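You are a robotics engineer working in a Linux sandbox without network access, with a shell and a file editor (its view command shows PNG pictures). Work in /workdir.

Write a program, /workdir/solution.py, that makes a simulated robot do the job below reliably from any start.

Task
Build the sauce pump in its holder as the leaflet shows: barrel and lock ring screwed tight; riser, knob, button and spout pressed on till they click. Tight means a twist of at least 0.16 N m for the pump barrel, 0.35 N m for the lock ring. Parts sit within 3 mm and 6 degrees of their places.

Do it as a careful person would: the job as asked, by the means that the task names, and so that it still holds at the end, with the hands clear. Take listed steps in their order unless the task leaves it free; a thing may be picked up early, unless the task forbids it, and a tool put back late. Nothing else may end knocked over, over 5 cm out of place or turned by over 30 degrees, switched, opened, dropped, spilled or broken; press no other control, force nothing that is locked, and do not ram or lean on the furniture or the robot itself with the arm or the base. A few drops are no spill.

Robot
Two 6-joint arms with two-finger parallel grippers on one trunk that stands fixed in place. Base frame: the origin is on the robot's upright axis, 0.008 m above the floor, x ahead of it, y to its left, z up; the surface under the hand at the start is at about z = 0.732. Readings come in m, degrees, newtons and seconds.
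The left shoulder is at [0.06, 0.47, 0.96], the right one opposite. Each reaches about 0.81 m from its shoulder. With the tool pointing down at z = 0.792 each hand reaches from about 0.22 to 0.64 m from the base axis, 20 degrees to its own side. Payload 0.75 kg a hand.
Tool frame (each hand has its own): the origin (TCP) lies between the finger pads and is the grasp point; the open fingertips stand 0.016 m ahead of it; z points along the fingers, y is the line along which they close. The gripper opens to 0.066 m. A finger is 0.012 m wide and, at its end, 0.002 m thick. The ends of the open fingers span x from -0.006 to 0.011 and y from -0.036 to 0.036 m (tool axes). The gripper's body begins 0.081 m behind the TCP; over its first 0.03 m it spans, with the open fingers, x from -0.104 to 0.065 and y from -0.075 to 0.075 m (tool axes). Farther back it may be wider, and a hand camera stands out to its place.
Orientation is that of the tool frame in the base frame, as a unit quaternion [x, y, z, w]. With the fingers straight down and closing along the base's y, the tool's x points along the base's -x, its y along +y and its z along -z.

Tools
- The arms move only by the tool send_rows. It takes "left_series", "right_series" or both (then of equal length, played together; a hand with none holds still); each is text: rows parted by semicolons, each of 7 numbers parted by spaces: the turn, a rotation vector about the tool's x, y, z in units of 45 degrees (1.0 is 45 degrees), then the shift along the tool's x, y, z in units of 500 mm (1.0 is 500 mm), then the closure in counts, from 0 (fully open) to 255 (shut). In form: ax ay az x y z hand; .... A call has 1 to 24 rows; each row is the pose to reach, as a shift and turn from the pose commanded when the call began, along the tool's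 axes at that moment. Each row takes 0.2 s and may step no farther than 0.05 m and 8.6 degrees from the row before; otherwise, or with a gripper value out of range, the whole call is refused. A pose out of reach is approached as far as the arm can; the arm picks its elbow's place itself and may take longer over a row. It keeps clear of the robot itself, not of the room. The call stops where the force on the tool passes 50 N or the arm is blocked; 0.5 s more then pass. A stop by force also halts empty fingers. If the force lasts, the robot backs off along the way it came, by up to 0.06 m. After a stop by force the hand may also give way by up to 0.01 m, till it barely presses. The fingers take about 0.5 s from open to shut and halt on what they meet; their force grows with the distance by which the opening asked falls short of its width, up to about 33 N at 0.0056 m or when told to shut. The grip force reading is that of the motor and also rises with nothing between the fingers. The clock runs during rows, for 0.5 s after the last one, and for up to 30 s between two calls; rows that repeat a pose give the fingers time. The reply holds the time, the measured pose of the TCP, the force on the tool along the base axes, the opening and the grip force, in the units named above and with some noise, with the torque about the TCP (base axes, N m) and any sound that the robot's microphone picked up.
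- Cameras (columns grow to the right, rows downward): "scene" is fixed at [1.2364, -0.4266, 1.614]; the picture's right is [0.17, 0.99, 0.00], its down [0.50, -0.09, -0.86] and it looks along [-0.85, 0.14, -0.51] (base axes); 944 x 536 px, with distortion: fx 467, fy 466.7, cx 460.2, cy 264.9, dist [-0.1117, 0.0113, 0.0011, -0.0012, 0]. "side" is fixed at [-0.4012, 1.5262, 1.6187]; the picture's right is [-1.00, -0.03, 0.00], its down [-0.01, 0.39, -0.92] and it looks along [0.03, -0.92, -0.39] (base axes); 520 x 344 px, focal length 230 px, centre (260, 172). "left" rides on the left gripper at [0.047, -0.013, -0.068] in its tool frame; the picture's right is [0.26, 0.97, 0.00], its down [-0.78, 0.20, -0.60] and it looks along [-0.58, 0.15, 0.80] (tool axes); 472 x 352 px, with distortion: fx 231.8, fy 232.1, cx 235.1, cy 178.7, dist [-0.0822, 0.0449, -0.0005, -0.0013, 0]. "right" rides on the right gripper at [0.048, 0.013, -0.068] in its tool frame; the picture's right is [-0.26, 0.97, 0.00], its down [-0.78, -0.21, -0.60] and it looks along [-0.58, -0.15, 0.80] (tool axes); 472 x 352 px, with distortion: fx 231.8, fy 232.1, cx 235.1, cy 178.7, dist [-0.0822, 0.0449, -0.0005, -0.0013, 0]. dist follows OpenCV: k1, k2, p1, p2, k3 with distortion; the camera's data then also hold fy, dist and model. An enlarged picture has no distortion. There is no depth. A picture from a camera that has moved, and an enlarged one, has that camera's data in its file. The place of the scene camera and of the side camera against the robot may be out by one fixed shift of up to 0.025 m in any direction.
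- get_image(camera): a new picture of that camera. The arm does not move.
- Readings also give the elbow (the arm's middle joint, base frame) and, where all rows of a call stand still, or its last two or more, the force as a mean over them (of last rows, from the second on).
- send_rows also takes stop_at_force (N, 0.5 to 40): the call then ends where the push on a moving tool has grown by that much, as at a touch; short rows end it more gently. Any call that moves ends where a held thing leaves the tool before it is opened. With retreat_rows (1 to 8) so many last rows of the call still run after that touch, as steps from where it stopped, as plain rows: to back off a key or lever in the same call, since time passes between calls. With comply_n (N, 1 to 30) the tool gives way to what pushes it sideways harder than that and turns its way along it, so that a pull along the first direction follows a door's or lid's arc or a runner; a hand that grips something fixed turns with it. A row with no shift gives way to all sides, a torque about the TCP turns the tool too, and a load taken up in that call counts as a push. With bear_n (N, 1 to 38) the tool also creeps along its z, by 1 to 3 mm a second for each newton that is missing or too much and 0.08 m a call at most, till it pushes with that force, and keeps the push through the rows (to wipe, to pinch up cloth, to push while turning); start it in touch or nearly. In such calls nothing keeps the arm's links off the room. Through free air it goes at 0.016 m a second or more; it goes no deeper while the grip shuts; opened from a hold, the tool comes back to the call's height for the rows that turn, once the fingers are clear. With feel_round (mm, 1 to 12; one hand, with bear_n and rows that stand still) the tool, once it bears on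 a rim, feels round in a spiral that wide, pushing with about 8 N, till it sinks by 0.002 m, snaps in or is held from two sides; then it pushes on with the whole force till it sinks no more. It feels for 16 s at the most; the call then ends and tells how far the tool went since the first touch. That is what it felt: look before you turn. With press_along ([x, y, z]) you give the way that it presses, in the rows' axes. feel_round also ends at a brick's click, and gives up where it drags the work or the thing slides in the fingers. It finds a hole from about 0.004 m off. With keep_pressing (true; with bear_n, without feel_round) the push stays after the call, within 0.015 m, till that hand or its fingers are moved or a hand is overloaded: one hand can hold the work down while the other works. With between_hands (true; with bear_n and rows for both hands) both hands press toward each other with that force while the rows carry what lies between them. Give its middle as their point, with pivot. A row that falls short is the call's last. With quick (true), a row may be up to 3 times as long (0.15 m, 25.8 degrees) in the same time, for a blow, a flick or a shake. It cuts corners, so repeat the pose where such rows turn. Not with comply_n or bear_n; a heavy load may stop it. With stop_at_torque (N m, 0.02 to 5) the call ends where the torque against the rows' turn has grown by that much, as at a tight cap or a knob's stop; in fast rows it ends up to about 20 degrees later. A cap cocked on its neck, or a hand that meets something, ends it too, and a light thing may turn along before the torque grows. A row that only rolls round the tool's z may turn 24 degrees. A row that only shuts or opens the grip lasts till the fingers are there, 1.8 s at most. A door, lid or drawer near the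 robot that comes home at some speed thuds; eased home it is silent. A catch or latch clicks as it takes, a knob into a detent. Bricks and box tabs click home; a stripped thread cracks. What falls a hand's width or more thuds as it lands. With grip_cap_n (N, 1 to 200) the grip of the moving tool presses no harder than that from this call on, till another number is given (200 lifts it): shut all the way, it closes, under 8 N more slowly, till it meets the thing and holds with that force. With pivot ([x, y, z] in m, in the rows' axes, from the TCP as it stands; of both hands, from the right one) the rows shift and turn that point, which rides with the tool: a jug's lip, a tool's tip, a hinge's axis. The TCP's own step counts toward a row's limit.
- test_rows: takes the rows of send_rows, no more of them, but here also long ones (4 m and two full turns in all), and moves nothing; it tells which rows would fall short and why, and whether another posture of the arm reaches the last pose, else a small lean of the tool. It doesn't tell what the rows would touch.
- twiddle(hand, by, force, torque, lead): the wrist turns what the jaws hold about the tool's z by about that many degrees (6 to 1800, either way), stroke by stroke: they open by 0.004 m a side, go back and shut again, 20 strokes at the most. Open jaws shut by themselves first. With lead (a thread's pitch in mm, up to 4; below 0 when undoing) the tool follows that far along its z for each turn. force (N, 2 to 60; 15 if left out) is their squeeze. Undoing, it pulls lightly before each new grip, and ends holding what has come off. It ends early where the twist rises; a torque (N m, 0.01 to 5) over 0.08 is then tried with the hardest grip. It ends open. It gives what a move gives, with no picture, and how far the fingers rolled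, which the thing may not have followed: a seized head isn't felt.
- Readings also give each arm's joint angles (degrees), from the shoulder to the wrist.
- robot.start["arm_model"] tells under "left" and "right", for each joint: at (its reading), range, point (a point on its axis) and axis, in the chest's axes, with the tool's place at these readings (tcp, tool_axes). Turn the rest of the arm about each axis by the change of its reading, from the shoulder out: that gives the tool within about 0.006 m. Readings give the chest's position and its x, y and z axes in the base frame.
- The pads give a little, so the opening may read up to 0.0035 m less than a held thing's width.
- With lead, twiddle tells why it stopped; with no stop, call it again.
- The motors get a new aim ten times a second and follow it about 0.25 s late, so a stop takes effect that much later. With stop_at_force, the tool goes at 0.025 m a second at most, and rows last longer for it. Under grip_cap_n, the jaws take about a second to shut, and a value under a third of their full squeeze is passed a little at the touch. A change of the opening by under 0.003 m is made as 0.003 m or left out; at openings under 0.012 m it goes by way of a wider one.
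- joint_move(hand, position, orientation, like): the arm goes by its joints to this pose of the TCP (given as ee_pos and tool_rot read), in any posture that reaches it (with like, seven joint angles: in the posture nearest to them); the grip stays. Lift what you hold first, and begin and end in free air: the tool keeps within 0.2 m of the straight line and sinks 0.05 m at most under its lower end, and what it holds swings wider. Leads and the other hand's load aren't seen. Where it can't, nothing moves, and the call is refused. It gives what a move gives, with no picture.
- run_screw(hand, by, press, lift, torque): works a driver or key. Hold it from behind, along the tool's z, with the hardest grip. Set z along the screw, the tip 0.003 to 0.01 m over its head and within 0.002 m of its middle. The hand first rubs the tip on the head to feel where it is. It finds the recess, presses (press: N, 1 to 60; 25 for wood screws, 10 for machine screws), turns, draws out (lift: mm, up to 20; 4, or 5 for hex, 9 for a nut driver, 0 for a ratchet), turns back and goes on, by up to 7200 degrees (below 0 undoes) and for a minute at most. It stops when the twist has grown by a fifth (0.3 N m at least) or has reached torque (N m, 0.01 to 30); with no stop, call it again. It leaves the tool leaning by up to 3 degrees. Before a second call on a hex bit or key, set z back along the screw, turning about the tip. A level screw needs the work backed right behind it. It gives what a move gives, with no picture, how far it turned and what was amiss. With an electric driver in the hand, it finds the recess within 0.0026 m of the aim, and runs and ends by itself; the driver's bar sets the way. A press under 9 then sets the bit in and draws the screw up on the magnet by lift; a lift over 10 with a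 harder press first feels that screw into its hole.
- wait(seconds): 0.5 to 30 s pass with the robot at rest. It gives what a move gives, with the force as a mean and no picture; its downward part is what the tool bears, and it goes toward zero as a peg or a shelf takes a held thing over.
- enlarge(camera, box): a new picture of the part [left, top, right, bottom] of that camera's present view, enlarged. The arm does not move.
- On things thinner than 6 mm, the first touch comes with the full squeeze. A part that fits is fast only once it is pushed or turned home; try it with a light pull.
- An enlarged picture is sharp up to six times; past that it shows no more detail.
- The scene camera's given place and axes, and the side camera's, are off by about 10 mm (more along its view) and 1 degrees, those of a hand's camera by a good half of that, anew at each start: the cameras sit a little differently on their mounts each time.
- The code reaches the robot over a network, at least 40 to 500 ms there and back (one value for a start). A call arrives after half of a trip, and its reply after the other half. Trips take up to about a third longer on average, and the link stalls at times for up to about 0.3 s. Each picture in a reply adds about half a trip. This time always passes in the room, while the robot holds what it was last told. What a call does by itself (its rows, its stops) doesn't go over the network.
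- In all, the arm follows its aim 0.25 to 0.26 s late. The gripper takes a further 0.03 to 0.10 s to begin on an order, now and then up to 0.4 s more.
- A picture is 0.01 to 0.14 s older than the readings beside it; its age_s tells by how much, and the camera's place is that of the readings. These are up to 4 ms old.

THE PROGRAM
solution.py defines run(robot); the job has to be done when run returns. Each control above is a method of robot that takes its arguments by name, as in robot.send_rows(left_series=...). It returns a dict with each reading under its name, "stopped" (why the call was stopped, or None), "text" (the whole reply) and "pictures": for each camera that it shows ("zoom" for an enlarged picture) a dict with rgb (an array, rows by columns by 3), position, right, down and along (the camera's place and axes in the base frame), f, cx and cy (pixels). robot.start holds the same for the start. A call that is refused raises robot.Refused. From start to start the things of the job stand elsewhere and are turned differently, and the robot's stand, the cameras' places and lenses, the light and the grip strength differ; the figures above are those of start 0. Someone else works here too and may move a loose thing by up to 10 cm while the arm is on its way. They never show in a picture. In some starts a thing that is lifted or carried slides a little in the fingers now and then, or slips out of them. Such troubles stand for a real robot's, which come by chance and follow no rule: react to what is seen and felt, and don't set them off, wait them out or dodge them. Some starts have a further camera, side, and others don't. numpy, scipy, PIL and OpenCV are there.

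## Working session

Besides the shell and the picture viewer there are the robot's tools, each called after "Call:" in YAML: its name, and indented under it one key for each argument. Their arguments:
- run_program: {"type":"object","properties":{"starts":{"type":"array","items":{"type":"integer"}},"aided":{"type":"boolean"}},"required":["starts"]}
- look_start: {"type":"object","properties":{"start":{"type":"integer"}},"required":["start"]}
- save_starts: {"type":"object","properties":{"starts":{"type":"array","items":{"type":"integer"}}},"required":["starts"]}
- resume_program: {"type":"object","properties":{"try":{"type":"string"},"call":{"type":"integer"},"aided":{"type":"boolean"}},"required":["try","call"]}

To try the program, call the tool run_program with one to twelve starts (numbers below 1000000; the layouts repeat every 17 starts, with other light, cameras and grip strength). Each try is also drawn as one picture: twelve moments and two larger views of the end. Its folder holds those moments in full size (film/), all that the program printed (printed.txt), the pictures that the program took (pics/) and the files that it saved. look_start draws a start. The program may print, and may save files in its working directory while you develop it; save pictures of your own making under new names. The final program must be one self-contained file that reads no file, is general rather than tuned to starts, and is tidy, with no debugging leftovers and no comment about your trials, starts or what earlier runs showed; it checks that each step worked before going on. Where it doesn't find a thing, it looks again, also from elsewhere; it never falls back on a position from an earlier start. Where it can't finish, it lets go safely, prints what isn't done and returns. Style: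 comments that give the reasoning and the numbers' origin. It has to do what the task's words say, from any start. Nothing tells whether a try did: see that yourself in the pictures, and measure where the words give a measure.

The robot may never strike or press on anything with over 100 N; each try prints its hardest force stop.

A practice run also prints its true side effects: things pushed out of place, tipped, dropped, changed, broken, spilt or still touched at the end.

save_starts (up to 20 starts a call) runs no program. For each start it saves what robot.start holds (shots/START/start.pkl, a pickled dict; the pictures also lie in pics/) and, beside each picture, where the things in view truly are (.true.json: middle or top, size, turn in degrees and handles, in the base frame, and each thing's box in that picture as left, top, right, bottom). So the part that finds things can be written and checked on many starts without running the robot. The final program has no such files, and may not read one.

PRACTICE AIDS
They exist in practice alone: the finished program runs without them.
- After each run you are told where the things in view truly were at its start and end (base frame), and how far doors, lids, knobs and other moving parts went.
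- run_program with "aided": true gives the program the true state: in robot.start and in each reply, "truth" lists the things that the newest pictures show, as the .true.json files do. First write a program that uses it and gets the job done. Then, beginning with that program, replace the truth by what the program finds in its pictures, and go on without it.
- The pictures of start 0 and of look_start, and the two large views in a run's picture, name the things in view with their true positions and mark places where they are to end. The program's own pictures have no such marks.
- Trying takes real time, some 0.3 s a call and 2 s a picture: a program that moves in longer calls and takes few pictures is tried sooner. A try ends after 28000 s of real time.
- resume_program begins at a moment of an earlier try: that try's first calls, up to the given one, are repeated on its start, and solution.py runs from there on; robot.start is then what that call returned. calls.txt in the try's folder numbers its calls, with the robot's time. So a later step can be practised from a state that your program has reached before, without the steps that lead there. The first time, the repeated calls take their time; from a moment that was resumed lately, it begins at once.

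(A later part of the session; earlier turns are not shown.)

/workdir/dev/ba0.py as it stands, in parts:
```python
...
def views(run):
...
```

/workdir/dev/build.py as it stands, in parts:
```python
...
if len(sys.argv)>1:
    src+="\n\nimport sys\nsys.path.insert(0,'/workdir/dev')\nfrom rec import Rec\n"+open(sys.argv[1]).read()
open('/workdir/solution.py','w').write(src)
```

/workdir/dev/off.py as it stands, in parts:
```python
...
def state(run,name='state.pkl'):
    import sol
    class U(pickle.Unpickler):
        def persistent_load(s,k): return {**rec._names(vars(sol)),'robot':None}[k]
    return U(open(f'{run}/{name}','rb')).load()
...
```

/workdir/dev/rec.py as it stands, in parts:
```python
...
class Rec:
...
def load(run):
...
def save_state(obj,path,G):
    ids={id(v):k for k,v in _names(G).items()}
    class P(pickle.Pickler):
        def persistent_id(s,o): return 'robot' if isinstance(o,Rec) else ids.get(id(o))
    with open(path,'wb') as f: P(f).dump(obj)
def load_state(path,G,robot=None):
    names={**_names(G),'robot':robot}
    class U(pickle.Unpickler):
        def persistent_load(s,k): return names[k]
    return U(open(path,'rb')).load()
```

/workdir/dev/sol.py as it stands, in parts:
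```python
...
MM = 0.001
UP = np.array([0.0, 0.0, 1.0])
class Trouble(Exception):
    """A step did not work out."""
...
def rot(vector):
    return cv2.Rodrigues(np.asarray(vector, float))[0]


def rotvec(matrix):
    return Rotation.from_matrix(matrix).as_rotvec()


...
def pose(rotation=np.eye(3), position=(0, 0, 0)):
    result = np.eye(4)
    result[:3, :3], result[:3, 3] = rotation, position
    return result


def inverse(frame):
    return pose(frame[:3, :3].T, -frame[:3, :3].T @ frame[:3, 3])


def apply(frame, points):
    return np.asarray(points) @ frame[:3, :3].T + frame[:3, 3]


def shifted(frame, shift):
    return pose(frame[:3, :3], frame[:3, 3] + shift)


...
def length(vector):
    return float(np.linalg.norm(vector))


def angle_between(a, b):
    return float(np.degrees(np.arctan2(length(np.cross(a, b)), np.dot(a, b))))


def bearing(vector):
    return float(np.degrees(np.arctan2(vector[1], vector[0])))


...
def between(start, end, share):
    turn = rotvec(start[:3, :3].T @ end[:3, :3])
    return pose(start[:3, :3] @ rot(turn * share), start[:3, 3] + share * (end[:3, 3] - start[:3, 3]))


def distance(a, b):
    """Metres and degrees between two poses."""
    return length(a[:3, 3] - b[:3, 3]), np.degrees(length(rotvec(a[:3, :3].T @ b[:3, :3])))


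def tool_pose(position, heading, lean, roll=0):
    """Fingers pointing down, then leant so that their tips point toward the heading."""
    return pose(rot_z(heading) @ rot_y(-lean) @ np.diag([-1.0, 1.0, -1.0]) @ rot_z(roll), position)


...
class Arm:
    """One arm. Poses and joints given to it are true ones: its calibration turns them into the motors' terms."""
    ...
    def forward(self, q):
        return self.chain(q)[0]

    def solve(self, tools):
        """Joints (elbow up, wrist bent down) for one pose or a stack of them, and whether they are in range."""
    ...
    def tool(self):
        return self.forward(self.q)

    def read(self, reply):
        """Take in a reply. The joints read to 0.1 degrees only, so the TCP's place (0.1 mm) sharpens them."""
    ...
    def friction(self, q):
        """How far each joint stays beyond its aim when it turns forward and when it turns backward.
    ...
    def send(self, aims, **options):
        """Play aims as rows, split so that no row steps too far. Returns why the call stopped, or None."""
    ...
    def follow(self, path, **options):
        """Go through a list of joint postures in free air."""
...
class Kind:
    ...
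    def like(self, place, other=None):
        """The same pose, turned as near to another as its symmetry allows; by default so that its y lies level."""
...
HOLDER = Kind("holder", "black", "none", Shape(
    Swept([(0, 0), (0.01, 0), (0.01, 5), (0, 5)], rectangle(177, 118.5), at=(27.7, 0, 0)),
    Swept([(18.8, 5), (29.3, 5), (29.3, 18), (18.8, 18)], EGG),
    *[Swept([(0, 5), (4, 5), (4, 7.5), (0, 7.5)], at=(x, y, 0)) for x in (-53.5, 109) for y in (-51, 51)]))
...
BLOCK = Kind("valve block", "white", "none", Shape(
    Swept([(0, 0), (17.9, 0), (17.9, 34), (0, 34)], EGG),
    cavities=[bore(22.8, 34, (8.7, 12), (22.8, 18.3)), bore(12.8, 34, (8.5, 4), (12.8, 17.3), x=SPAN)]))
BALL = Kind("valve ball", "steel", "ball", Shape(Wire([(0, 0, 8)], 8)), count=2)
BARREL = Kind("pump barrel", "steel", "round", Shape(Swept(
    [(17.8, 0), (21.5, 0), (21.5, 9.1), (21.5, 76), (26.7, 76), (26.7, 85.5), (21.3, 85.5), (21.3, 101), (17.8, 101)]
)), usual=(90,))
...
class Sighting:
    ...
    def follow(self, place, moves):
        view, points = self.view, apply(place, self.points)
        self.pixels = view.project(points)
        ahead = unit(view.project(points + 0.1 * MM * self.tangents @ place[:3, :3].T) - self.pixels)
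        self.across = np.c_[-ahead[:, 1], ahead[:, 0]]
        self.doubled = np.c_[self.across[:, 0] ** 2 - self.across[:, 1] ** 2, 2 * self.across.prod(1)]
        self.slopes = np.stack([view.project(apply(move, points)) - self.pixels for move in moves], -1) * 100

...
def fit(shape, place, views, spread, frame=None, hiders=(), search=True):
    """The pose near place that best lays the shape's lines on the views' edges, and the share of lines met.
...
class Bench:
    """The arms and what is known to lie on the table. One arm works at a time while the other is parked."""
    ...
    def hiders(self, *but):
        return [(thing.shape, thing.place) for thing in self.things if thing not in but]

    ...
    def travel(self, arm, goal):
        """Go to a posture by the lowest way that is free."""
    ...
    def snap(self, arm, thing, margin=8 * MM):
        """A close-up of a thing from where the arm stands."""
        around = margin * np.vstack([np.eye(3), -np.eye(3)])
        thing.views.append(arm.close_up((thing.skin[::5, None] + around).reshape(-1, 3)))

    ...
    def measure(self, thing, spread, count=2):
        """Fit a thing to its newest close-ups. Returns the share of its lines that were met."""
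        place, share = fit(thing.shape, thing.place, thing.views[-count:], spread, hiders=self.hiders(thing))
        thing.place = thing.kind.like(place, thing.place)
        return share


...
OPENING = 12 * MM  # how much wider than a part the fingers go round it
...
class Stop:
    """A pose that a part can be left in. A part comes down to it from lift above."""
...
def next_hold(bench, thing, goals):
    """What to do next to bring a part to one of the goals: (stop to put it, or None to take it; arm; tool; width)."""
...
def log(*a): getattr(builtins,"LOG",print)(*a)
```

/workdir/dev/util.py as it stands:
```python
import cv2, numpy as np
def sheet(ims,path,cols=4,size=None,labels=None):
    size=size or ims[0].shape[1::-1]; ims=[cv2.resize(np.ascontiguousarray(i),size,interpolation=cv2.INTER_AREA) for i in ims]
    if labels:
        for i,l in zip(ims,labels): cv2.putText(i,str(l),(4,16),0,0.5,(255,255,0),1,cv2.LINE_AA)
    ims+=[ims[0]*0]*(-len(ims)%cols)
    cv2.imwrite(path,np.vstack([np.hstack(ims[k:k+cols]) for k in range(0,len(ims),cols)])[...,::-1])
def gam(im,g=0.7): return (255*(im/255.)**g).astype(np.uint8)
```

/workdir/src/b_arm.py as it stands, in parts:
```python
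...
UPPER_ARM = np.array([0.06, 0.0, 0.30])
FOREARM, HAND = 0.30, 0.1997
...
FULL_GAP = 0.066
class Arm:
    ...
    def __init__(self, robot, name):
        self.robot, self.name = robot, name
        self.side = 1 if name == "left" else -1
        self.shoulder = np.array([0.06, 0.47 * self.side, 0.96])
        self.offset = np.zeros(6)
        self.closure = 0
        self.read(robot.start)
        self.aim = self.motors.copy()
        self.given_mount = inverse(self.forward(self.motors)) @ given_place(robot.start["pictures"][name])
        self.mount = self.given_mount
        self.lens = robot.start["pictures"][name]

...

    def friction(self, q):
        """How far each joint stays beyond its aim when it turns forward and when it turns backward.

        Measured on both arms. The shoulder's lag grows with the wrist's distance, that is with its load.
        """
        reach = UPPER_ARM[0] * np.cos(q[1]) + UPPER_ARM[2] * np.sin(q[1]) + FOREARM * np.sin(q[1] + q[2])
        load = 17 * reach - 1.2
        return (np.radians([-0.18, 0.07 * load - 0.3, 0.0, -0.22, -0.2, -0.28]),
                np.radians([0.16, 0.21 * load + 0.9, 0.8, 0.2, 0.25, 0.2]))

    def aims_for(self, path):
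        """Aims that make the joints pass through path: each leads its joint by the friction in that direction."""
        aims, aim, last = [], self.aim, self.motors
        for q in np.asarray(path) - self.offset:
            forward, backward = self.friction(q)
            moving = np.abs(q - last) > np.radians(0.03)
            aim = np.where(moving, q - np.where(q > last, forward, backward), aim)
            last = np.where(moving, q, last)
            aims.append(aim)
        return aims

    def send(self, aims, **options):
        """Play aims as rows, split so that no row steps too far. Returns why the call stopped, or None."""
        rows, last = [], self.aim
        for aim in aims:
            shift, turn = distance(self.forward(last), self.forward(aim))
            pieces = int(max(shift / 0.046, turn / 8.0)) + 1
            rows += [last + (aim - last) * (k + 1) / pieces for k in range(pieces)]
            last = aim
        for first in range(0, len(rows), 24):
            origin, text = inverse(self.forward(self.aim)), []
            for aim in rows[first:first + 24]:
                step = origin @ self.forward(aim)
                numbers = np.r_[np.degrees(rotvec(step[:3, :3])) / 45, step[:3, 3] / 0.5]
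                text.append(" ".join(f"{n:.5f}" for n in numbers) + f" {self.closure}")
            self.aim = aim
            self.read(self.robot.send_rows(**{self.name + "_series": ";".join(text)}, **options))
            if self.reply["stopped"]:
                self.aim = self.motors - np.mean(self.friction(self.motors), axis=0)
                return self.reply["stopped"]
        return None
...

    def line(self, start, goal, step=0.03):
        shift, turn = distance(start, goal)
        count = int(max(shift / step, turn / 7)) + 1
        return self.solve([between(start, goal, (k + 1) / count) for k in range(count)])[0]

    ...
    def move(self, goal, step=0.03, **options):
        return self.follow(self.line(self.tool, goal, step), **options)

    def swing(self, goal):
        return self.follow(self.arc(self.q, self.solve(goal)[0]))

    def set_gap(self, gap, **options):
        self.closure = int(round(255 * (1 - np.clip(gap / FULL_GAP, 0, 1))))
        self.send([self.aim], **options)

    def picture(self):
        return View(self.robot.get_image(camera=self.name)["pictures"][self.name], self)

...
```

```bash
cd /workdir; sed -n '1,2p;69,73p' runs/012_start21/calls.txt | cut -c1-150; tail -2 runs/015_start17/calls.txt | cut -c1-150; ls -la runs/015_start17 | head -20
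python3 - <<'E'
p='/workdir/dev/build.py'; s=open(p).read()
s=s.replace('''    src+="\\n\\nimport sys\\nsys.path.insert(0,'/workdir/dev')\\nfrom rec import Rec\\n"+open(sys.argv[1]).read()''','''    src+=open('/workdir/dev/prelude.py').read()+open(sys.argv[1]).read()''')
open(p,'w').write(s)
E
cat > dev/prelude.py <<'E'


import sys,time,pickle,glob
sys.path.insert(0,'/workdir/dev')
import rec
from rec import Rec
np.set_printoptions(linewidth=200,suppress=True,precision=2)
def _log(*a):
    with open('log.txt','a') as f: print(f'[{REC.calls}]',*a,file=f)
builtins.LOG=_log
def begin(robot,state=None):
    global REC
    REC=Rec(robot)
    if state is None: return Bench(REC)
    S=rec.load_state(glob.glob('/workdir/runs/'+state)[0],globals(),REC); REC.calls=S['calls']; REC.truth=S['truth']
    return S['b']
def checkpoint(b,name='state'):
    for t in b.things:
        t.views=t.views[-4:]
        for v in t.views: v.__dict__.pop('edges',None)
    rec.save_state(dict(b=b,truth=REC.truth,calls=REC.calls),name+'.pkl',globals()); log('checkpoint',name)
def true(name): return [(x['centre'],x['yaw'],x['tilt'],x['foot_top_z']) for x in REC.truth if name in x['name']]
def one(b,k,n=0): return [t for t in b.things if t.kind is k][n]
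E
cat dev/build.py
```

```text
1 4.0 s send_rows
2 6.6 s send_rows
69 97.5 s get_image
70 101.4 s send_rows
71 104.5 s send_rows
72 105.7 s send_rows
73 106.8 s wait
109 265.3 s send_rows
110 265.4 s enlarge
total 54608
drwxr-xr-x  4 agent agent     4096 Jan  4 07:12 .
drwxr-xr-x 41 agent agent     4096 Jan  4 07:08 ..
-rw-r--r--  1 agent agent     2217 Jan  1  1970 calls.txt
drwxr-xr-x  2 agent agent     4096 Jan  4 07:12 film
-rw-r--r--  1 agent agent  1247110 Jan  1  1970 film.png
-rw-r--r--  1 agent agent 13538004 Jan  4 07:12 log.pkl
drwxr-xr-x  2 agent agent     4096 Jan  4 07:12 pics
-rw-r--r--  1 agent agent     1324 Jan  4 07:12 printed.txt
-rw-r--r--  1 agent agent    80799 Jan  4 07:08 solution.py
-rw-r--r--  1 agent agent 41017845 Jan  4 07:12 state.pkl
"""python3 dev/build.py [main file]: concatenates src/*.py (and an experiment's main) into solution.py and dev/sol.py"""
import sys,glob
src=''.join(open(f).read() for f in sorted(glob.glob('/workdir/src/*.py')))
src+='\n\nimport builtins\ndef log(*a): getattr(builtins,"LOG",print)(*a)\n'
open('/workdir/dev/sol.py','w').write(src)
if len(sys.argv)>1:
    src+=open('/workdir/dev/prelude.py').read()+open(sys.argv[1]).read()
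open('/workdir/solution.py','w').write(src)
```

```bash
cd /workdir; cat > dev/exp_b.py <<'E'
def run(robot):
    b=begin(robot,'015_start17/state.pkl'); H=one(b,HOLDER); a=b.arms[0]
    X=H.place[:3,3]+[0,0,.12]; T=tool_pose(X,bearing(X-a.shoulder),15); q=a.solve(T)[0]; log(np.degrees(q))
    b.travel(a,a.solve(shifted(T,.03*UP))[0])
    def err(): return (a.tool[:3,3]-X)*1e3
    def show(tag,E): E=np.array(E); log(tag,'mean',E.mean(0),'sd',E.std(0))
    for tag,back,steps in (('up20',[0,0,.02],3),('up20slow',[0,0,.02],8),('up6',[0,0,.006],3)):
        E=[]
        for k in range(8):
            U=shifted(T,back); a.follow([a.solve(U)[0]]*2+list(a.solve([between(U,T,(i+1)/steps) for i in range(steps)])[0]))
            e=err(); J=np.degrees(a.q-q); a.read(REC.wait(seconds=0.5)); E.append(np.r_[e,err(),J])
        show(tag,E)
    for tag,d in (('allj+',np.ones(6)),('allj-',-np.ones(6))):
        E=[]
        for k in range(8):
            D=d*np.radians([1,1.2,1.5,2,2,2]); a.follow([q-D,q-D,q-D*.6,q-D*.3,q-D*.1,q])
            e=err(); J=np.degrees(a.q-q); a.read(REC.wait(seconds=0.5)); E.append(np.r_[e,err(),J])
        show(tag,E)
    E=[]
    for k in range(6):
        f,bk=a.friction(q-a.offset); mid=q-a.offset-(f+bk)/2; half=(bk-f)/2
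        a.send([mid+s*half*g for g,s in zip(np.repeat(np.linspace(3,1,10),2),[1,1,-1,-1]*5)]+[mid])
        e=err(); J=np.degrees(a.q-q); a.read(REC.wait(seconds=0.5)); E.append(np.r_[e,err(),J])
    show('dither',E)
    # nudges in a straight line
    for d in ([1,0,0],[0,1,0]):
        d=np.array(d)*MM; a.follow(a.solve([shifted(T,-k*d) for k in (15,15,10,5,2,0)])[0]); E=[err()]
        for k in range(1,9): a.follow([a.solve(shifted(T,.5*k*d))[0]]); E.append(err())
        log('nudge',d,'\n',np.array(E).T)
E
python3 dev/build.py dev/exp_b.py
```

```text
(no output)
```

Call:
resume_program:
  try: "015_start17"
  call: 110
  aided: true

```text
start 17: the program ran to its end; ended at 470 s after 120 calls; force stops 0; side effects: none; picture: runs/016_start17/film.png
truly, at the start (base frame, m): valve block middle [0.311, 0.306, 0.749], turned 107.0 degrees; valve ball middle [0.617, -0.13, 0.74], turned 30.0 degrees; valve ball middle [0.635, -0.217, 0.74], turned -135.0 degrees; return spring middle [0.582, 0.163, 0.754], turned 159.0 degrees; piston middle [0.398, -0.056, 0.785], turned -65.0 degrees; rod guide middle [0.35, 0.151, 0.744], turned 177.0 degrees; pump lid middle [0.369, -0.186, 0.739], turned -90.0 degrees; portion ring middle [0.447, -0.294, 0.736], turned -92.0 degrees; pump barrel middle [0.31, 0.05, 0.757], turned -131.0 degrees; riser pipe middle [0.59, -0.04, 0.747], turned 12.0 degrees; lock ring middle [0.484, 0.354, 0.743], turned -135.0 degrees; pump knob middle [0.324, -0.052, 0.743], turned -128.0 degrees; colour button middle [0.645, -0.374, 0.739], turned 115.0 degrees; spout middle [0.619, -0.291, 0.746], turned -27.0 degrees; drying board middle [0.553, -0.225, 0.743], turned -86.0 degrees
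truly, at the end (base frame, m): valve block middle [0.311, 0.306, 0.749], turned 107.0 degrees; valve ball middle [0.617, -0.13, 0.74], turned 30.0 degrees; return spring middle [0.582, 0.163, 0.754], turned 159.0 degrees; piston middle [0.398, -0.056, 0.785], turned -65.0 degrees; rod guide middle [0.35, 0.151, 0.744], turned 177.0 degrees; pump lid middle [0.369, -0.186, 0.739], turned -90.0 degrees; portion ring middle [0.447, -0.294, 0.736], turned -92.0 degrees; pump barrel middle [0.31, 0.05, 0.757], turned -131.0 degrees; riser pipe middle [0.59, -0.04, 0.747], turned 12.0 degrees; lock ring middle [0.484, 0.354, 0.743], turned -135.0 degrees; pump knob middle [0.324, -0.052, 0.743], turned -128.0 degrees; spout middle [0.619, -0.291, 0.746], turned -27.0 degrees; drying board middle [0.553, -0.225, 0.743], turned -86.0 degrees; pump leaflet middle [0.798, 0.024, 0.864], turned -87.0 degrees; ham rose middle [0.41, -0.617, 0.744], turned -105.0 degrees; ham rose middle [0.474, -0.613, 0.744], turned 110.0 degrees
```

```bash
cd /workdir; cat $(ls -d runs/* | tail -1)/log.txt
```

```text
[110] [44.66 42.25 66.46  0.   56.28 -0.  ]
[130] up20 mean [-0.49  1.43 -4.82 -0.5   1.46 -5.21 -0.04  0.4   0.13 -0.09 -0.02  0.04] sd [1.7  1.31 2.04 1.7  1.2  1.84 0.06 0.24 0.63 0.22 0.3  0.17]
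[146] up20slow mean [-0.09  1.62 -5.41 -0.09  1.63 -5.51 -0.07  0.46  0.15 -0.13 -0.13 -0.05] sd [0.68 1.12 0.6  0.68 1.11 0.64 0.13 0.09 0.12 0.26 0.23 0.24]
[162] up6 mean [-0.91  1.4  -5.88 -0.97  1.4  -6.11 -0.02  0.45  0.25 -0.06 -0.15  0.08] sd [1.22 0.7  1.2  1.18 0.75 1.14 0.09 0.22 0.42 0.18 0.45 0.23]
[178] allj+ mean [-2.28  3.69 -8.43 -2.56  3.71 -8.64 -0.12  0.41  0.76  0.06 -0.15  0.09] sd [1.44 0.99 0.59 1.51 1.09 0.59 0.06 0.23 0.35 0.19 0.38 0.15]
[194] allj- mean [ 1.19 -0.61  0.93  1.39 -0.6   1.15 -0.04  0.12 -0.37  0.01  0.11 -0.04] sd [1.52 1.62 3.27 1.54 1.53 3.25 0.06 0.31 0.44 0.13 0.29 0.12]
[212] dither mean [ 1.9  -0.64  3.49  1.85 -0.58  3.37 -0.05 -0.32  0.02 -0.12 -0.39 -0.02] sd [0.81 0.64 1.6  0.83 0.58 1.63 0.05 0.18 0.19 0.09 0.18 0.2 ]
[221] nudge [0. 0. 0.] 
 [[ 2.26  2.89  1.82  3.31  2.58  3.26  3.31  3.9   4.16]
 [-2.19 -1.27  0.19 -1.12  1.01  1.09 -0.81 -0.19 -0.17]
 [ 5.12  4.28  2.27  2.55 -0.88  0.55  1.05  0.79  0.99]]
[230] nudge [0. 0. 0.] 
 [[ 0.28  0.33 -0.88  0.96 -2.76 -1.03  0.37  0.92  0.2 ]
 [ 0.54  0.77  1.56  0.67  4.49  3.83  2.55  2.63  3.85]
 [-1.12 -0.15 -1.13  2.16 -3.88 -0.73  1.97  1.77  0.09]]
```

```bash
cd /workdir; grep -E "steps|drift" runs/012_start21/printed.txt; cat > dev/exp_b.py <<'E'
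def run(robot):
    b=begin(robot,'015_start17/state.pkl'); H=one(b,HOLDER); a=b.arms[0]
    X=H.place[:3,3]+[0,0,.12]; T=tool_pose(X,bearing(X-a.shoulder),15); q=a.solve(T)[0]; log(np.degrees(q))
    b.travel(a,q); A=a.aim.copy(); R={}
    def e(): return np.degrees(a.motors-a.aim)
    E=[]
    for k in range(6): a.send([A]*2); E.append(e())
    log('still\n',np.array(E).T)
    for s in(1,-1):
        E=[]; D=s*np.radians([1.5,3,3,3,3,3])
        for k in range(8):
            a.send([A-D,A-D,A-D*.7,A-D*.4,A-D*.2,A-D*.1,A,A]); E.append(e())
        log('same',s,'\n',np.array(E).T)
    for s in(1,-1):
        E=[]; D=s*np.radians([1.5,3,3,3,3,3]); a.send([A-D,A-D,A-D*.7,A-D*.4,A-D*.2,A-D*.1,A,A]); m=a.motors
        for k in range(24):
            a.send([A+s*np.radians(.05)*(k+1)]); E.append(s*np.degrees(a.motors-m))
        log('creep',s,'\n',(np.array(E).T*100).round().astype(int))
E
python3 dev/build.py dev/exp_b.py
```

```text
drift [ 0.45 -0.56 -1.21]
drift [ 0.45 -0.56 -1.21]
drift [ 0.45 -0.56 -1.21]
drift [ 0.45 -0.56 -1.21]
steps 0 1 [0.03 0.16 0.16 0.28 0.41 0.45 0.45 0.43 0.52 0.6 ]
steps 0 -1 [0.13 0.13 0.26 0.26 0.3  0.3  0.34 0.34 0.38 0.5 ]
steps 1 1 [0.02 0.07 0.05 0.44 0.45 0.57 0.57 0.57 0.57 0.64]
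steps 1 -1 [0.05 0.05 0.05 0.25 0.24 0.3  0.32 0.32 0.31 0.56]
steps 2 1 [0.05 0.18 0.48 0.48 0.48 0.55 0.67 0.64 0.7  0.7 ]
steps 2 -1 [0.11 0.15 0.48 0.49 0.49 0.5  0.5  0.59 0.59 0.8 ]
steps 3 1 [0.  0.  0.  0.  0.  0.2 0.6 0.9 0.9 0.9]
steps 3 -1 [0.  0.  0.  0.  0.  0.  0.  0.2 0.3 0.3]
steps 4 1 [0.2  0.39 0.39 0.59 0.77 0.77 0.77 0.77 0.77 0.78]
steps 4 -1 [-0.    0.    0.01  0.01  0.01  0.01  0.72  0.71  0.71  0.71]
```

Call:
resume_program:
  try: "015_start17"
  call: 110

```text
start 17: the program ran to its end; ended at 367 s after 76 calls; force stops 0; side effects: none; picture: runs/017_start17/film.png
truly, at the start (base frame, m): valve block middle [0.311, 0.306, 0.749], turned 107.0 degrees; valve ball middle [0.617, -0.13, 0.74], turned 30.0 degrees; valve ball middle [0.635, -0.217, 0.74], turned -135.0 degrees; return spring middle [0.582, 0.163, 0.754], turned 159.0 degrees; piston middle [0.398, -0.056, 0.785], turned -65.0 degrees; rod guide middle [0.35, 0.151, 0.744], turned 177.0 degrees; pump lid middle [0.369, -0.186, 0.739], turned -90.0 degrees; portion ring middle [0.447, -0.294, 0.736], turned -92.0 degrees; pump barrel middle [0.31, 0.05, 0.757], turned -131.0 degrees; riser pipe middle [0.59, -0.04, 0.747], turned 12.0 degrees; lock ring middle [0.484, 0.354, 0.743], turned -135.0 degrees; pump knob middle [0.324, -0.052, 0.743], turned -128.0 degrees; colour button middle [0.645, -0.374, 0.739], turned 115.0 degrees; spout middle [0.619, -0.291, 0.746], turned -27.0 degrees; drying board middle [0.553, -0.225, 0.743], turned -86.0 degrees
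truly, at the end (base frame, m): valve block middle [0.311, 0.306, 0.749], turned 107.0 degrees; valve ball middle [0.617, -0.13, 0.74], turned 30.0 degrees; return spring middle [0.582, 0.163, 0.754], turned 159.0 degrees; piston middle [0.398, -0.056, 0.785], turned -65.0 degrees; rod guide middle [0.35, 0.151, 0.744], turned 177.0 degrees; pump lid middle [0.369, -0.186, 0.739], turned -90.0 degrees; portion ring middle [0.447, -0.294, 0.736], turned -92.0 degrees; pump barrel middle [0.31, 0.05, 0.757], turned -131.0 degrees; riser pipe middle [0.59, -0.04, 0.747], turned 12.0 degrees; lock ring middle [0.484, 0.354, 0.743], turned -135.0 degrees; pump knob middle [0.324, -0.052, 0.743], turned -128.0 degrees; pump leaflet middle [0.798, 0.024, 0.864], turned -87.0 degrees; drying board middle [0.553, -0.225, 0.743], turned -86.0 degrees; ham rose middle [0.41, -0.617, 0.744], turned -105.0 degrees; ham rose middle [0.474, -0.613, 0.744], turned 110.0 degrees; ham dish middle [0.475, -0.616, 0.739], turned -88.0 degrees
```

```bash
cd /workdir; cat $(ls -d runs/* | tail -1)/log.txt
```

```text
[110] [44.66 42.25 66.46  0.   56.28 -0.  ]
[120] still
 [[-0.34 -0.34 -0.34 -0.34 -0.34 -0.34]
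 [ 0.71  0.71  0.71  0.71  0.71  0.71]
 [-0.2  -0.2  -0.2  -0.2  -0.2  -0.2 ]
 [-0.37 -0.37 -0.37 -0.37 -0.37 -0.37]
 [ 0.42  0.42  0.42  0.42  0.42  0.42]
 [ 0.18  0.18  0.18  0.18  0.18  0.18]]
[128] same 1 
 [[-0.33 -0.4  -0.36 -0.2  -0.29 -0.15 -0.39 -0.29]
 [ 0.78  0.82  0.84  0.9   0.6   0.61  0.8   0.56]
 [-0.28 -0.61 -1.01 -0.56 -0.63 -0.13 -0.19 -0.52]
 [-0.27 -0.29 -0.38 -0.49 -0.39 -0.18 -0.19 -0.29]
 [-0.15 -0.09  0.04 -0.12  0.11 -0.59 -0.46 -0.37]
 [-0.32 -0.12 -0.02  0.18 -0.12  0.08 -0.22 -0.22]]
[136] same -1 
 [[-0.06 -0.17 -0.04  0.02 -0.04  0.07 -0.05  0.04]
 [ 3.22  3.4   3.33  3.34  3.17  3.63  3.32  3.57]
 [ 0.14 -0.12  0.18 -0.1   0.27 -0.43 -0.31 -0.23]
 [-0.08  0.02 -0.07 -0.18  0.03 -0.17  0.13  0.02]
 [-0.09  0.31 -0.05  0.11  0.22  0.39  0.22  0.31]
 [ 0.08 -0.12  0.08  0.18  0.08  0.28  0.18  0.28]]
[161] creep 1 
 [[ -1   2   3   4   8  17  26  26  33  36  45  47  56  59  75  79  85  90  90  98  97  99 102 100]
 [ 15  16  19  28  32  57  56  55  56  86  86  85  84  83  85  85  83  89  92  89 104 123 123 124]
 [  0   0  -1   1  12  16  20  26  57  33  32  49  99 104 104 102 104 105 104 113 130 127 127 138]
 [  0  -2  18  18  19  39  39  39  38  59  59  59  59  70  69  70  69  90  90  90 119 120 121 150]
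 [ -2  -2  19  22  21  32  36  33  13  70  69  58  27  22  41  50  52  61  63  63  56  64  64  65]
 [  0   0   0   0   0   0   0  10  20  20  20  20  30  70  90 100 100 100 100 100 100 100 100 100]]
[186] creep -1 
 [[ 11  16  21  22  24  35  40  46  52  55  58  64  66  82  79  79  84  86 100 103 116 117 122 122]
 [ -1  -2  -3  -4   1  -4   1  11  17  21  29  30  32  35  49  55  60  66  89  90  92 120 119 119]
 [ 22  40  70  71  92 101 123 130 123 128 128 130 140 153 154 152 156 162 159 158 162 173 174 174]
 [  0  12  20  20  31  41  40  42  41  51  50  51  52  51  60  60  81  82  80  81  82  82  81  81]
 [  2   1   1   2   2   2   2  14  13  32  29  63  63  55  94  84  84  73  89  88  95 122 123 123]
 [ 20  30  30  30  30  30  40  40  50  50  50  50  50  60  60  60 110 110 120 120 140 140 140 140]]
```

```bash
cd /workdir; cat > tmp/f1.py <<'E'
import sys; sys.path.insert(0,'/workdir/dev')
from off import *
np.set_printoptions(linewidth=200,suppress=True,precision=2)
def series(runs,name):
    L=rec.load(runs[0]); 
    class R: start=L[0][2]
    a=Arm(R,name); C=a.forward(a.motors); out=[]; prev=a.motors
    for run in runs:
        for n,kw,r in rec.load(run)[1:]:
            if n=='send_rows' and name+'_series' in kw:
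                rows=np.array([[float(x) for x in row.split()] for row in kw[name+'_series'].split(';')])
                P=[C@pose(rot(np.radians(45*w[:3])),w[3:6]*.5) for w in rows]; A=a.solve([C]+P)[0]; C=P[-1]; a.read(r)
                out.append((A,a.motors.copy(),prev)); prev=a.motors.copy()
    return a,out
if __name__=='__main__':
    a,out=series(['/workdir/runs/015_start17','/workdir/runs/016_start17'],'left')
    E=np.degrees([m-A[-1] for A,m,p in out])
    for k in range(0,len(E),12): print(k,E[k:k+12].mean(0),E[k:k+12].std(0))
    a,out=series(['/workdir/runs/015_start17','/workdir/runs/017_start17'],'left')
    E=np.degrees([m-A[-1] for A,m,p in out])
    for k in range(0,len(E),12): print(k,E[k:k+12].mean(0),E[k:k+12].std(0))
E
python3 tmp/f1.py
```

```text
0 [-0.22  0.25  0.19  0.41 -0.   -0.08] [0.2  0.91 0.4  0.44 0.41 0.4 ]
12 [-0.18  0.53  0.12  0.14  0.32 -0.14] [0.39 1.14 0.53 0.68 0.43 0.6 ]
24 [-0.15  0.18 -0.42 -0.02  0.51 -0.09] [0.47 1.11 0.53 0.48 0.44 0.66]
36 [-0.05 -0.46 -0.55 -0.2   0.61 -0.  ] [0.1  0.13 0.23 0.13 0.26 0.21]
48 [-0.08 -0.41 -0.54 -0.3   0.39  0.03] [0.12 0.21 0.33 0.11 0.45 0.2 ]
60 [ 0.04  1.41  0.02 -0.02  0.4   0.09] [0.18 1.21 0.43 0.17 0.4  0.22]
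72 [-0.08  0.09 -0.13 -0.3   0.08  0.01] [0.14 0.75 0.22 0.11 0.19 0.23]
84 [-0.01  0.96 -0.36 -0.2   0.29  0.15] [0.16 1.18 0.42 0.2  0.3  0.27]
96 [ 0.16  0.66 -0.02 -0.18  0.3   0.17] [0.03 1.12 0.48 0.15 0.19 0.23]
0 [-0.22  0.25  0.19  0.41 -0.   -0.08] [0.2  0.91 0.4  0.44 0.41 0.4 ]
12 [-0.18  0.53  0.12  0.14  0.32 -0.14] [0.39 1.14 0.53 0.68 0.43 0.6 ]
24 [-0.2   0.21 -0.28 -0.13  0.66 -0.03] [0.45 1.08 0.43 0.51 0.44 0.67]
36 [-0.1   0.29 -0.29 -0.25  0.37 -0.04] [0.12 1.12 0.33 0.15 0.28 0.16]
48 [-0.03  0.76 -0.24 -0.19  0.48  0.05] [0.17 1.31 0.19 0.15 0.21 0.16]
60 [-0.15 -0.29 -0.14 -0.31  0.15 -0.04] [0.06 0.11 0.21 0.07 0.21 0.23]
72 [ 0.01  0.84  0.15 -0.2   0.11  0.16] [0.19 1.27 0.26 0.1  0.24 0.14]
84 [ 0.18  2.27 -0.09 -0.1   0.36  0.41] [0.03 0.04 0.06 0.1  0.16 0.12]
96 [0.17 2.04 0.06 0.08 0.27 0.12] [0.04 0.1  0.05 0.1  0.1  0.05]
```

```bash
cd /workdir
python3 - <<'E'
p='/workdir/src/b_arm.py'; s=open(p).read()
a=s.index('    def friction(self, q):'); b=s.index('    def line(self')
s=s[:a]+'''    def friction(self, q):
        """How far each joint sags beyond its aim, and how far friction makes it drag behind.

        Measured on both arms. The shoulder's figures grow with the wrist's distance, that is with its load.
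        """
        reach = UPPER_ARM[0] * np.cos(q[1]) + UPPER_ARM[2] * np.sin(q[1]) + FOREARM * np.sin(q[1] + q[2])
        return (np.radians([0, 2.4 * reach + 0.13, 0.4, 0, 0, 0]),
                np.radians([0.16, 1.2 * reach + 0.52, 0.35, 0.17, 0.2, 0.2]) * self.stickiness)

    def send(self, aims, **options):
        """Play aims as rows, split so that no row steps too far. Returns why the call stopped, or None."""
        rows, last = [], self.aim
        for aim in aims:
            shift, turn = distance(self.forward(last), self.forward(aim))
            pieces = int(max(shift / 0.046, turn / 8.0)) + 1
            rows += [last + (aim - last) * (k + 1) / pieces for k in range(pieces)]
            last = aim
        for first in range(0, len(rows), 24):
            origin, text = inverse(self.forward(self.aim)), []
            for aim in rows[first:first + 24]:
                step = origin @ self.forward(aim)
                numbers = np.r_[np.degrees(rotvec(step[:3, :3])) / 45, step[:3, 3] / 0.5]
                text.append(" ".join(f"{n:.5f}" for n in numbers) + f" {self.closure}")
            self.aim = aim
            self.read(self.robot.send_rows(**{self.name + "_series": ";".join(text)}, **options))
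            if self.reply["stopped"]:
                self.lose_aim()
                return self.reply["stopped"]
        return None

    def lose_aim(self):
        """The robot has changed the aim by itself, so all that is known is that it lies within the friction."""
        self.aim, self.doubt = self.motors - self.friction(self.motors)[0], np.full(6, 8.0)

    def follow(self, path, **options):
        """Go through joint postures in free air, with each aim leading its joint by the friction."""
        aims, aim, last, run = [], self.aim, self.motors, np.zeros(6)
        for q in np.asarray(path) - self.offset:
            sag, drag = self.friction(q)
            step = np.where(np.abs(q - last) > np.radians(0.03), q - last, 0)
            aim = np.where(step, q - sag + np.sign(step) * drag, aim)
            aims.append(aim)
            last, run = last + step, np.where(step * run < 0, 0, run) + step
        # After a fast end the wrist needs a little longer to arrive.
        stopped = self.send(aims + [aim] * int(min(np.degrees(np.abs(step).max()) / 2, 2)), **options)
        if not stopped:
            self.learn(np.sign(run) * (np.abs(run) > np.radians(0.6)))
        return stopped

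    def learn(self, ways):
        """Correct the aim and the friction: a joint that was just moved one way trails by exactly its drag."""
        sag, drag = self.friction(self.motors)
        lead = self.motors - sag - self.aim
        miss = np.where(ways, lead + ways * drag, lead - np.clip(lead, -drag, drag))
        gain = self.doubt / (self.doubt + 1)
        self.aim = self.aim + gain * miss
        self.stickiness = np.clip(self.stickiness * (1 - 0.15 * (1 - gain) * ways * miss / drag), 0.5, 1.6)
        self.doubt = np.where(ways, self.doubt * (1 - gain) + 0.25, self.doubt)

'''+s[b:]
s=s.replace('''        self.aim = self.motors.copy()
''','''        self.aim, self.doubt, self.stickiness = self.motors.copy(), np.full(6, 8.0), np.ones(6)
''')
open(p,'w').write(s)
p='/workdir/dev/prelude.py'; s=open(p).read()
s=s.replace("    return S['b']","""    for a in S['b'].arms:
        if not hasattr(a,'doubt'): a.doubt,a.stickiness=np.full(6,8.),np.ones(6)
    return S['b']""")
open(p,'w').write(s)
E
cat > dev/exp_c.py <<'E'
def fmt(P): return f'{P[:3,3]*1e3} {np.degrees(rotvec(P[:3,:3]))}'
def miss(a,T): return (a.tool[:3,3]-T[:3,3])*1e3, np.degrees(rotvec(a.tool[:3,:3]@T[:3,:3].T))
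def pick(b,th,a,T,w):
    rel=inverse(th.place)@T; a.closure=int(round(255*(1-min((w+OPENING)/FULL_GAP,1))))
    b.travel(a,a.solve(T@pose(position=[0,0,-.06]))[0]); a.move(T@pose(position=[0,0,-.04]),.008)
    P=th.place; b.snap(a,th); sh=b.measure(th,(3,3,1.5,1,1,3)); log('hover',round(sh,2),fmt(inverse(P)@th.place))
    T=th.place@rel
    for d in(.02,0):
        G=T@pose(position=[0,0,-d]); a.move(G,.007); log(' miss',*miss(a,G))
    b.grip=inverse(a.tool)@th.place; a.set_gap(0); log(' gap',a.gap,w,a.reply[a.name+'_grip_force'],*miss(a,T))
    b.held,b.width=th,w
    s=a.move(shifted(a.tool,.04*UP),.012); log(' lifted',s,a.gap)
    th.place=a.tool@b.grip; th.views=[]; b.snap(a,th); v=th.views[-1]
    P,sh=fit(th.shape,v.tool@b.grip,[v],(1.5,2,1.5,3,3,3),frame=v.tool); g=inverse(v.tool)@P; log(' in hand',round(sh,2),fmt(g@inverse(b.grip))); b.grip=g
def run(robot):
    b=begin(robot,'015_start17/state.pkl'); H=one(b,HOLDER); th=one(b,BLOCK)
    goal=Stop(H.place@pose(position=[0,0,5*MM]),0,.03)
    _,a,T,w=next_hold(b,th,[goal]); log(a.name,angle_between(T[:3,2],-UP))
    pick(b,th,a,T,w)
    T=goal.place@inverse(b.grip); b.travel(a,a.solve(shifted(T,.06*UP))[0]); a.move(shifted(T,.04*UP),.008); th.place=a.tool@b.grip
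    P=H.place; b.snap(a,H); sh=b.measure(H,(1.5,1.5,1,.5,.5,1),3); log('holder',round(sh,2),fmt(inverse(P)@H.place))
    T=H.place@pose(position=[0,0,5*MM])@inverse(b.grip)
    for d in(.028,.017):
        G=shifted(T,d*UP); a.move(G,.005); log(' miss',*miss(a,G),a.force)
    checkpoint(b)
    down=a.forward(a.aim)[:3,:3].T@(a.forward(a.motors)[:3,:3]@a.tool[:3,:3].T@-UP)
    s=a.send([a.aim]*10,bear_n=10,feel_round=4,press_along=[float(x) for x in down]); log(a.reply['text']); log(*miss(a,T))
    a.picture(); log(true('block'))
E
python3 dev/build.py dev/exp_c.py
```

```text
(no output)
```

Call:
resume_program:
  try: "015_start17"
  call: 110
  aided: true

```text
start 17: the program ran to its end; ended at 312 s after 18 calls; force stops 0; side effects: sp block is still touched; picture: runs/018_start17/film.png
truly, at the start (base frame, m): valve block middle [0.311, 0.306, 0.749], turned 107.0 degrees; valve ball middle [0.617, -0.13, 0.74], turned 30.0 degrees; valve ball middle [0.635, -0.217, 0.74], turned -135.0 degrees; return spring middle [0.582, 0.163, 0.754], turned 159.0 degrees; piston middle [0.398, -0.056, 0.785], turned -65.0 degrees; rod guide middle [0.35, 0.151, 0.744], turned 177.0 degrees; pump lid middle [0.369, -0.186, 0.739], turned -90.0 degrees; portion ring middle [0.447, -0.294, 0.736], turned -92.0 degrees; pump barrel middle [0.31, 0.05, 0.757], turned -131.0 degrees; riser pipe middle [0.59, -0.04, 0.747], turned 12.0 degrees; lock ring middle [0.484, 0.354, 0.743], turned -135.0 degrees; pump knob middle [0.324, -0.052, 0.743], turned -128.0 degrees; colour button middle [0.645, -0.374, 0.739], turned 115.0 degrees; spout middle [0.619, -0.291, 0.746], turned -27.0 degrees; drying board middle [0.553, -0.225, 0.743],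 turned -86.0 degrees
truly, at the end (base frame, m): valve block middle [0.472, 0.029, 0.754], turned -86.0 degrees; valve ball middle [0.617, -0.13, 0.74], turned 30.0 degrees; return spring middle [0.582, 0.163, 0.754], turned 159.0 degrees; piston middle [0.398, -0.056, 0.785], turned -65.0 degrees; rod guide middle [0.35, 0.151, 0.744], turned 177.0 degrees; pump lid middle [0.369, -0.186, 0.739], turned -90.0 degrees; portion ring middle [0.447, -0.294, 0.736], turned -92.0 degrees; pump barrel middle [0.31, 0.05, 0.757], turned -131.0 degrees; riser pipe middle [0.59, -0.04, 0.747], turned 12.0 degrees; lock ring middle [0.484, 0.354, 0.743], turned -135.0 degrees; pump knob middle [0.324, -0.052, 0.743], turned -128.0 degrees; drying board middle [0.553, -0.225, 0.743], turned -86.0 degrees; pump leaflet middle [0.798, 0.024, 0.864], turned -87.0 degrees; ham rose middle [0.41, -0.617, 0.744], turned -105.0 degrees; ham rose middle [0.474, -0.613, 0.744], turned 110.0 degrees; ham dish middle [0.475, -0.616, 0.739], turned -88.0 degrees
```

```bash
cd /workdir; cat $(ls -d runs/* | tail -1)/log.txt
```

```text
[110] plan valve block 0.7
[110] left 0.44761077109231945
[115] hover 0.64 [ 0.03 -0.31 -0.21] [ 0.14 -0.27  0.09]
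[116]  miss [ 1.2   0.78 -1.4 ] [-0.32 -0.16  0.24]
[117]  miss [-1.07  1.96 -1.22] [-0.03  0.14  0.26]
[118]  gap 0.0551 0.055799999999999995 32.7 [-1.52  2.02 -1.64] [0.02 0.21 0.21]
[119]  lifted None 0.0551
[120]  in hand 0.62 [ 0.38 -0.41 -0.29] [ 0.28 -0.21  0.62]
[124] holder 0.58 [ 0.26 -0.06 -0.89] [-0.36 -0.2  -0.01]
[125]  miss [-1.21  0.51 -2.97] [ 0.29  0.13 -0.05] [-2.1  1.2  1.4]
[126]  miss [-1.1   0.55 -0.93] [ 0.08  0.21 -0.02] [ 1.  -1.9  0.3]
[126] checkpoint state
[127] time_s: 311.9
left_ee_pos: [0.47, 0.0559, 0.7669]
left_tool_rot: [0.752, -0.659, 0.016, -0.01]
left_ft_force: [11.7, -6.9, 12.3]
left_mean force: [1.47, -0.82, 8.12]
left_moment: [0.15, 0.4, 0.03]
left_finger_gap: 0.0551
left_grip_force: 32.8
left_joint angles: [45.7, 60.5, 0.0, 46.9, -1.4, 70.8, 143.6]
left_elbow: [0.2629, 0.262, 1.056]
right_ee_pos: [0.242, -0.5083, 1.0644]
right_tool_rot: [0.096, 0.995, -0.016, 0.038]
right_ft_force: [4.4, 1.2, 2.6]
right_mean force: [4.4, 0.1, 2.47]
right_moment: [-0.04, -0.18, 0.0]
right_finger_gap: 0.066
right_grip_force: 0.1
right_joint angles: [-10.3, -36.0, 0.0, 121.1, -1.5, 90.5, 0.6]
right_elbow: [-0.0661, -0.4469, 1.2379]
left joints allow a turn about the tool's z of: [310.0, -30.0]
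the left tool went since the first touch: [-0.0013, -0.0004, 0.0001]
chest position: [-0.0, -0.0001, 0.96]
chest axes: [[1.0, 0.0, 0.0001], [0.0, 1.0, 0.0], [-0.0001, 0.0, 1.0]]
[127] [-1.01 -0.53 -0.88] [-0.66 -0.91  1.14]
[128] [([0.472, 0.029, 0.754], -86.0, 1, [0.737, 0.772])]
```

```bash
cd /workdir; python3 - <<'E'
p='/workdir/src/b_arm.py'; s=open(p).read()
a=s.index('    def swing(self'); b=s.index('    def picture(self')
s=s[:a]+'''    def settle(self, goal, way, tolerance, point=(0, 0, 0), tries=5):
        """Come to a pose along a way, and come again while a point of the tool misses by more than tolerance.

        Each move lands about a millimetre off by chance, and a small correction would not overcome the friction.
        """
        path = self.line(self.tool, goal, 6 * MM)
        for _ in range(tries):
            if self.follow(path):
                raise Trouble("the hand met something")
            miss = apply(self.tool, point) - apply(goal, point)
            log("  settle", miss / MM)
            if length(miss - 0.5 * (miss @ way) * way) < tolerance:
                break
            path, tolerance = self.solve([shifted(goal, -back * MM * way) for back in (12, 12, 7, 3, 0)])[0], 1.15 * tolerance

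    def press(self, way, force, seconds, **options):
        """Creep along a direction till the tool pushes with a force."""
        along = [float(n) for n in way @ self.tool[:3, :3]]
        stopped = self.send([self.aim] * int(seconds / 0.2), bear_n=force, press_along=along, **options)
        self.lose_aim()
        return stopped

    def want_gap(self, gap):
        self.closure = int(round(255 * (1 - np.clip(gap / FULL_GAP, 0, 1))))

    def set_gap(self, gap, **options):
        self.want_gap(gap)
        self.send([self.aim], **options)

'''+s[b:]
open(p,'w').write(s)
E
cat >> dev/prelude.py <<'E'
def fmt(P): return f'{P[:3,3]*1e3} {np.degrees(rotvec(P[:3,:3]))}'
def miss(a,T): return f'{(a.tool[:3,3]-T[:3,3])*1e3} {np.degrees(rotvec(a.tool[:3,:3]@T[:3,:3].T))}'
def extra(a): return ' | '.join(l for l in a.reply['text'].split('\n') if not l.startswith(('left_','right_','chest','time_s','head')) and 'joints allow' not in l)
def show(b,a,name): 
    import cv2; cv2.imwrite(name+'.png',a.picture().rgb[...,::-1])
E
cat > dev/hx.py <<'E'
def in_hand(b,spread=(1.5,2,1.5,3,3,3)):
    a,th=b.working,b.held; th.place=a.tool@b.grip; th.views=[]; b.snap(a,th); v=th.views[-1]
    P,sh=fit(th.shape,v.tool@b.grip,[v],spread,frame=v.tool,hiders=b.hiders(th)); P=th.kind.like(P,v.tool@b.grip); g=inverse(v.tool)@P; log(' in hand',round(sh,2),fmt(g@inverse(b.grip)),a.gap); b.grip=g; th.place=a.tool@g
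def pick(b,th,a,T,w):
    rel=inverse(th.place)@T; a.want_gap(w+OPENING)
    b.travel(a,a.solve(T@pose(position=[0,0,-.06]))[0]); a.move(T@pose(position=[0,0,-.04]),.008)
    P=th.place; b.snap(a,th); sh=b.measure(th,(3,3,1.5,1,1,3)); log(' hover',round(sh,2),fmt(inverse(P)@th.place))
    T=th.place@rel; a.settle(T,T[:3,2],1.6*MM)
    b.grip=inverse(a.tool)@th.place; b.grip[1,3]-=(inverse(a.tool)@T)[1,3]; a.set_gap(0); log(' gap',a.gap,round(w,4),a.reply[a.name+'_grip_force'],miss(a,T))
    b.held,b.width=th,w
    s=a.move(shifted(a.tool,.04*UP),.012); in_hand(b)
def release(b,place):
    a,th=b.working,b.held; a.set_gap(b.width+OPENING); th.place,th.views,b.held=place,[],None; log(' released',extra(a))
    a.move(a.tool@pose(position=[0,0,-.04]),.01); b.snap(a,th); sh=b.measure(th,(2,2,3,2,2,2)); log(' after',round(sh,2),fmt(inverse(place)@th.place),'foot',round((th.place[2,3]-b.table)*1e3,1),true(th.kind.name),extra(a))
def bring(b,th,goal):
    for _ in range(8):
        stop,a,T,w=next_hold(b,th,[goal]); log('hold',a.name,'lean',round(angle_between(T[:3,2],-UP)),T[:3,3],'pick' if stop is None else 'goal' if stop is goal else 'put',np.degrees(a.solve(T)[0]).round())
        if stop is goal: return a,T
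        if stop is None: pick(b,th,a,T,w)
        else:
            b.travel(a,a.solve(shifted(T,.03*UP))[0]); a.move(shifted(T,.01*UP),.008); a.move(shifted(T,-.001*UP),.004); log(' put',miss(a,T)); release(b,T@b.grip)
def offer(b,th,sup,x,seat,mouth):
    """hover over the mouth; x, seat, mouth in the support's frame"""
    def at(z): return pose(one(b,HOLDER).place[:3,:3],apply(sup.place,[x*MM,0,mouth*MM])+(z-mouth)*MM*UP)
    a,T=bring(b,th,Stop(at(seat),0,(mouth-seat+25)*MM)); rel=inverse(at(seat))@T@b.grip
    b.travel(a,a.solve(shifted(T,(mouth-seat+25)*MM*UP))[0]); a.move(shifted(T,(mouth-seat+12)*MM*UP),.006); in_hand(b,(.7,.7,.7,2,2,2))
    P=sup.place; b.snap(a,sup); sh=b.measure(sup,(1.5,1.5,1,.5,.5,1),2); log(' support',round(sh,2),fmt(inverse(P)@sup.place))
    T=at(mouth+3)@rel@inverse(b.grip); a.settle(T,-UP,.8*MM,b.grip[:3,3])
    return a,at(seat)@rel
def where(b,P):
    a=b.working; return f'{fmt(inverse(P)@a.tool@b.grip)} F {a.force} M {a.reply[a.name+"_moment"]} gap {a.gap} t {REC.now} {extra(a)}'
E
cat dev/hx.py > dev/exp_d.py; cat >> dev/exp_d.py <<'E'
def run(robot):
    b=begin(robot,'018_start17/state.pkl'); H=one(b,HOLDER); B=one(b,BLOCK); a=b.working; P=H.place@pose(position=[0,0,5*MM])
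    a.press(-UP,6,2); log(where(b,P)); release(b,P)
    for n,x in((0,0),(1,66)):
        th=one(b,BALL,n); a,P=offer(b,th,B,x,29,34); a.move(P@inverse(b.grip),.004); log(where(b,P)); b.width=.008; release(b,shifted(P,-(17+8*n)*MM*UP)); show(b,a,f'ball{n}')
    checkpoint(b,'balls')
    a,P=offer(b,one(b,BARREL),B,0,18.3,34); checkpoint(b,'barrel'); show(b,a,'barrel')
    a.press(-UP,6,2); log(where(b,P)); release(b,a.tool@b.grip); checkpoint(b,'barrel2')
E
python3 dev/build.py dev/exp_d.py
```

```text
(no output)
```

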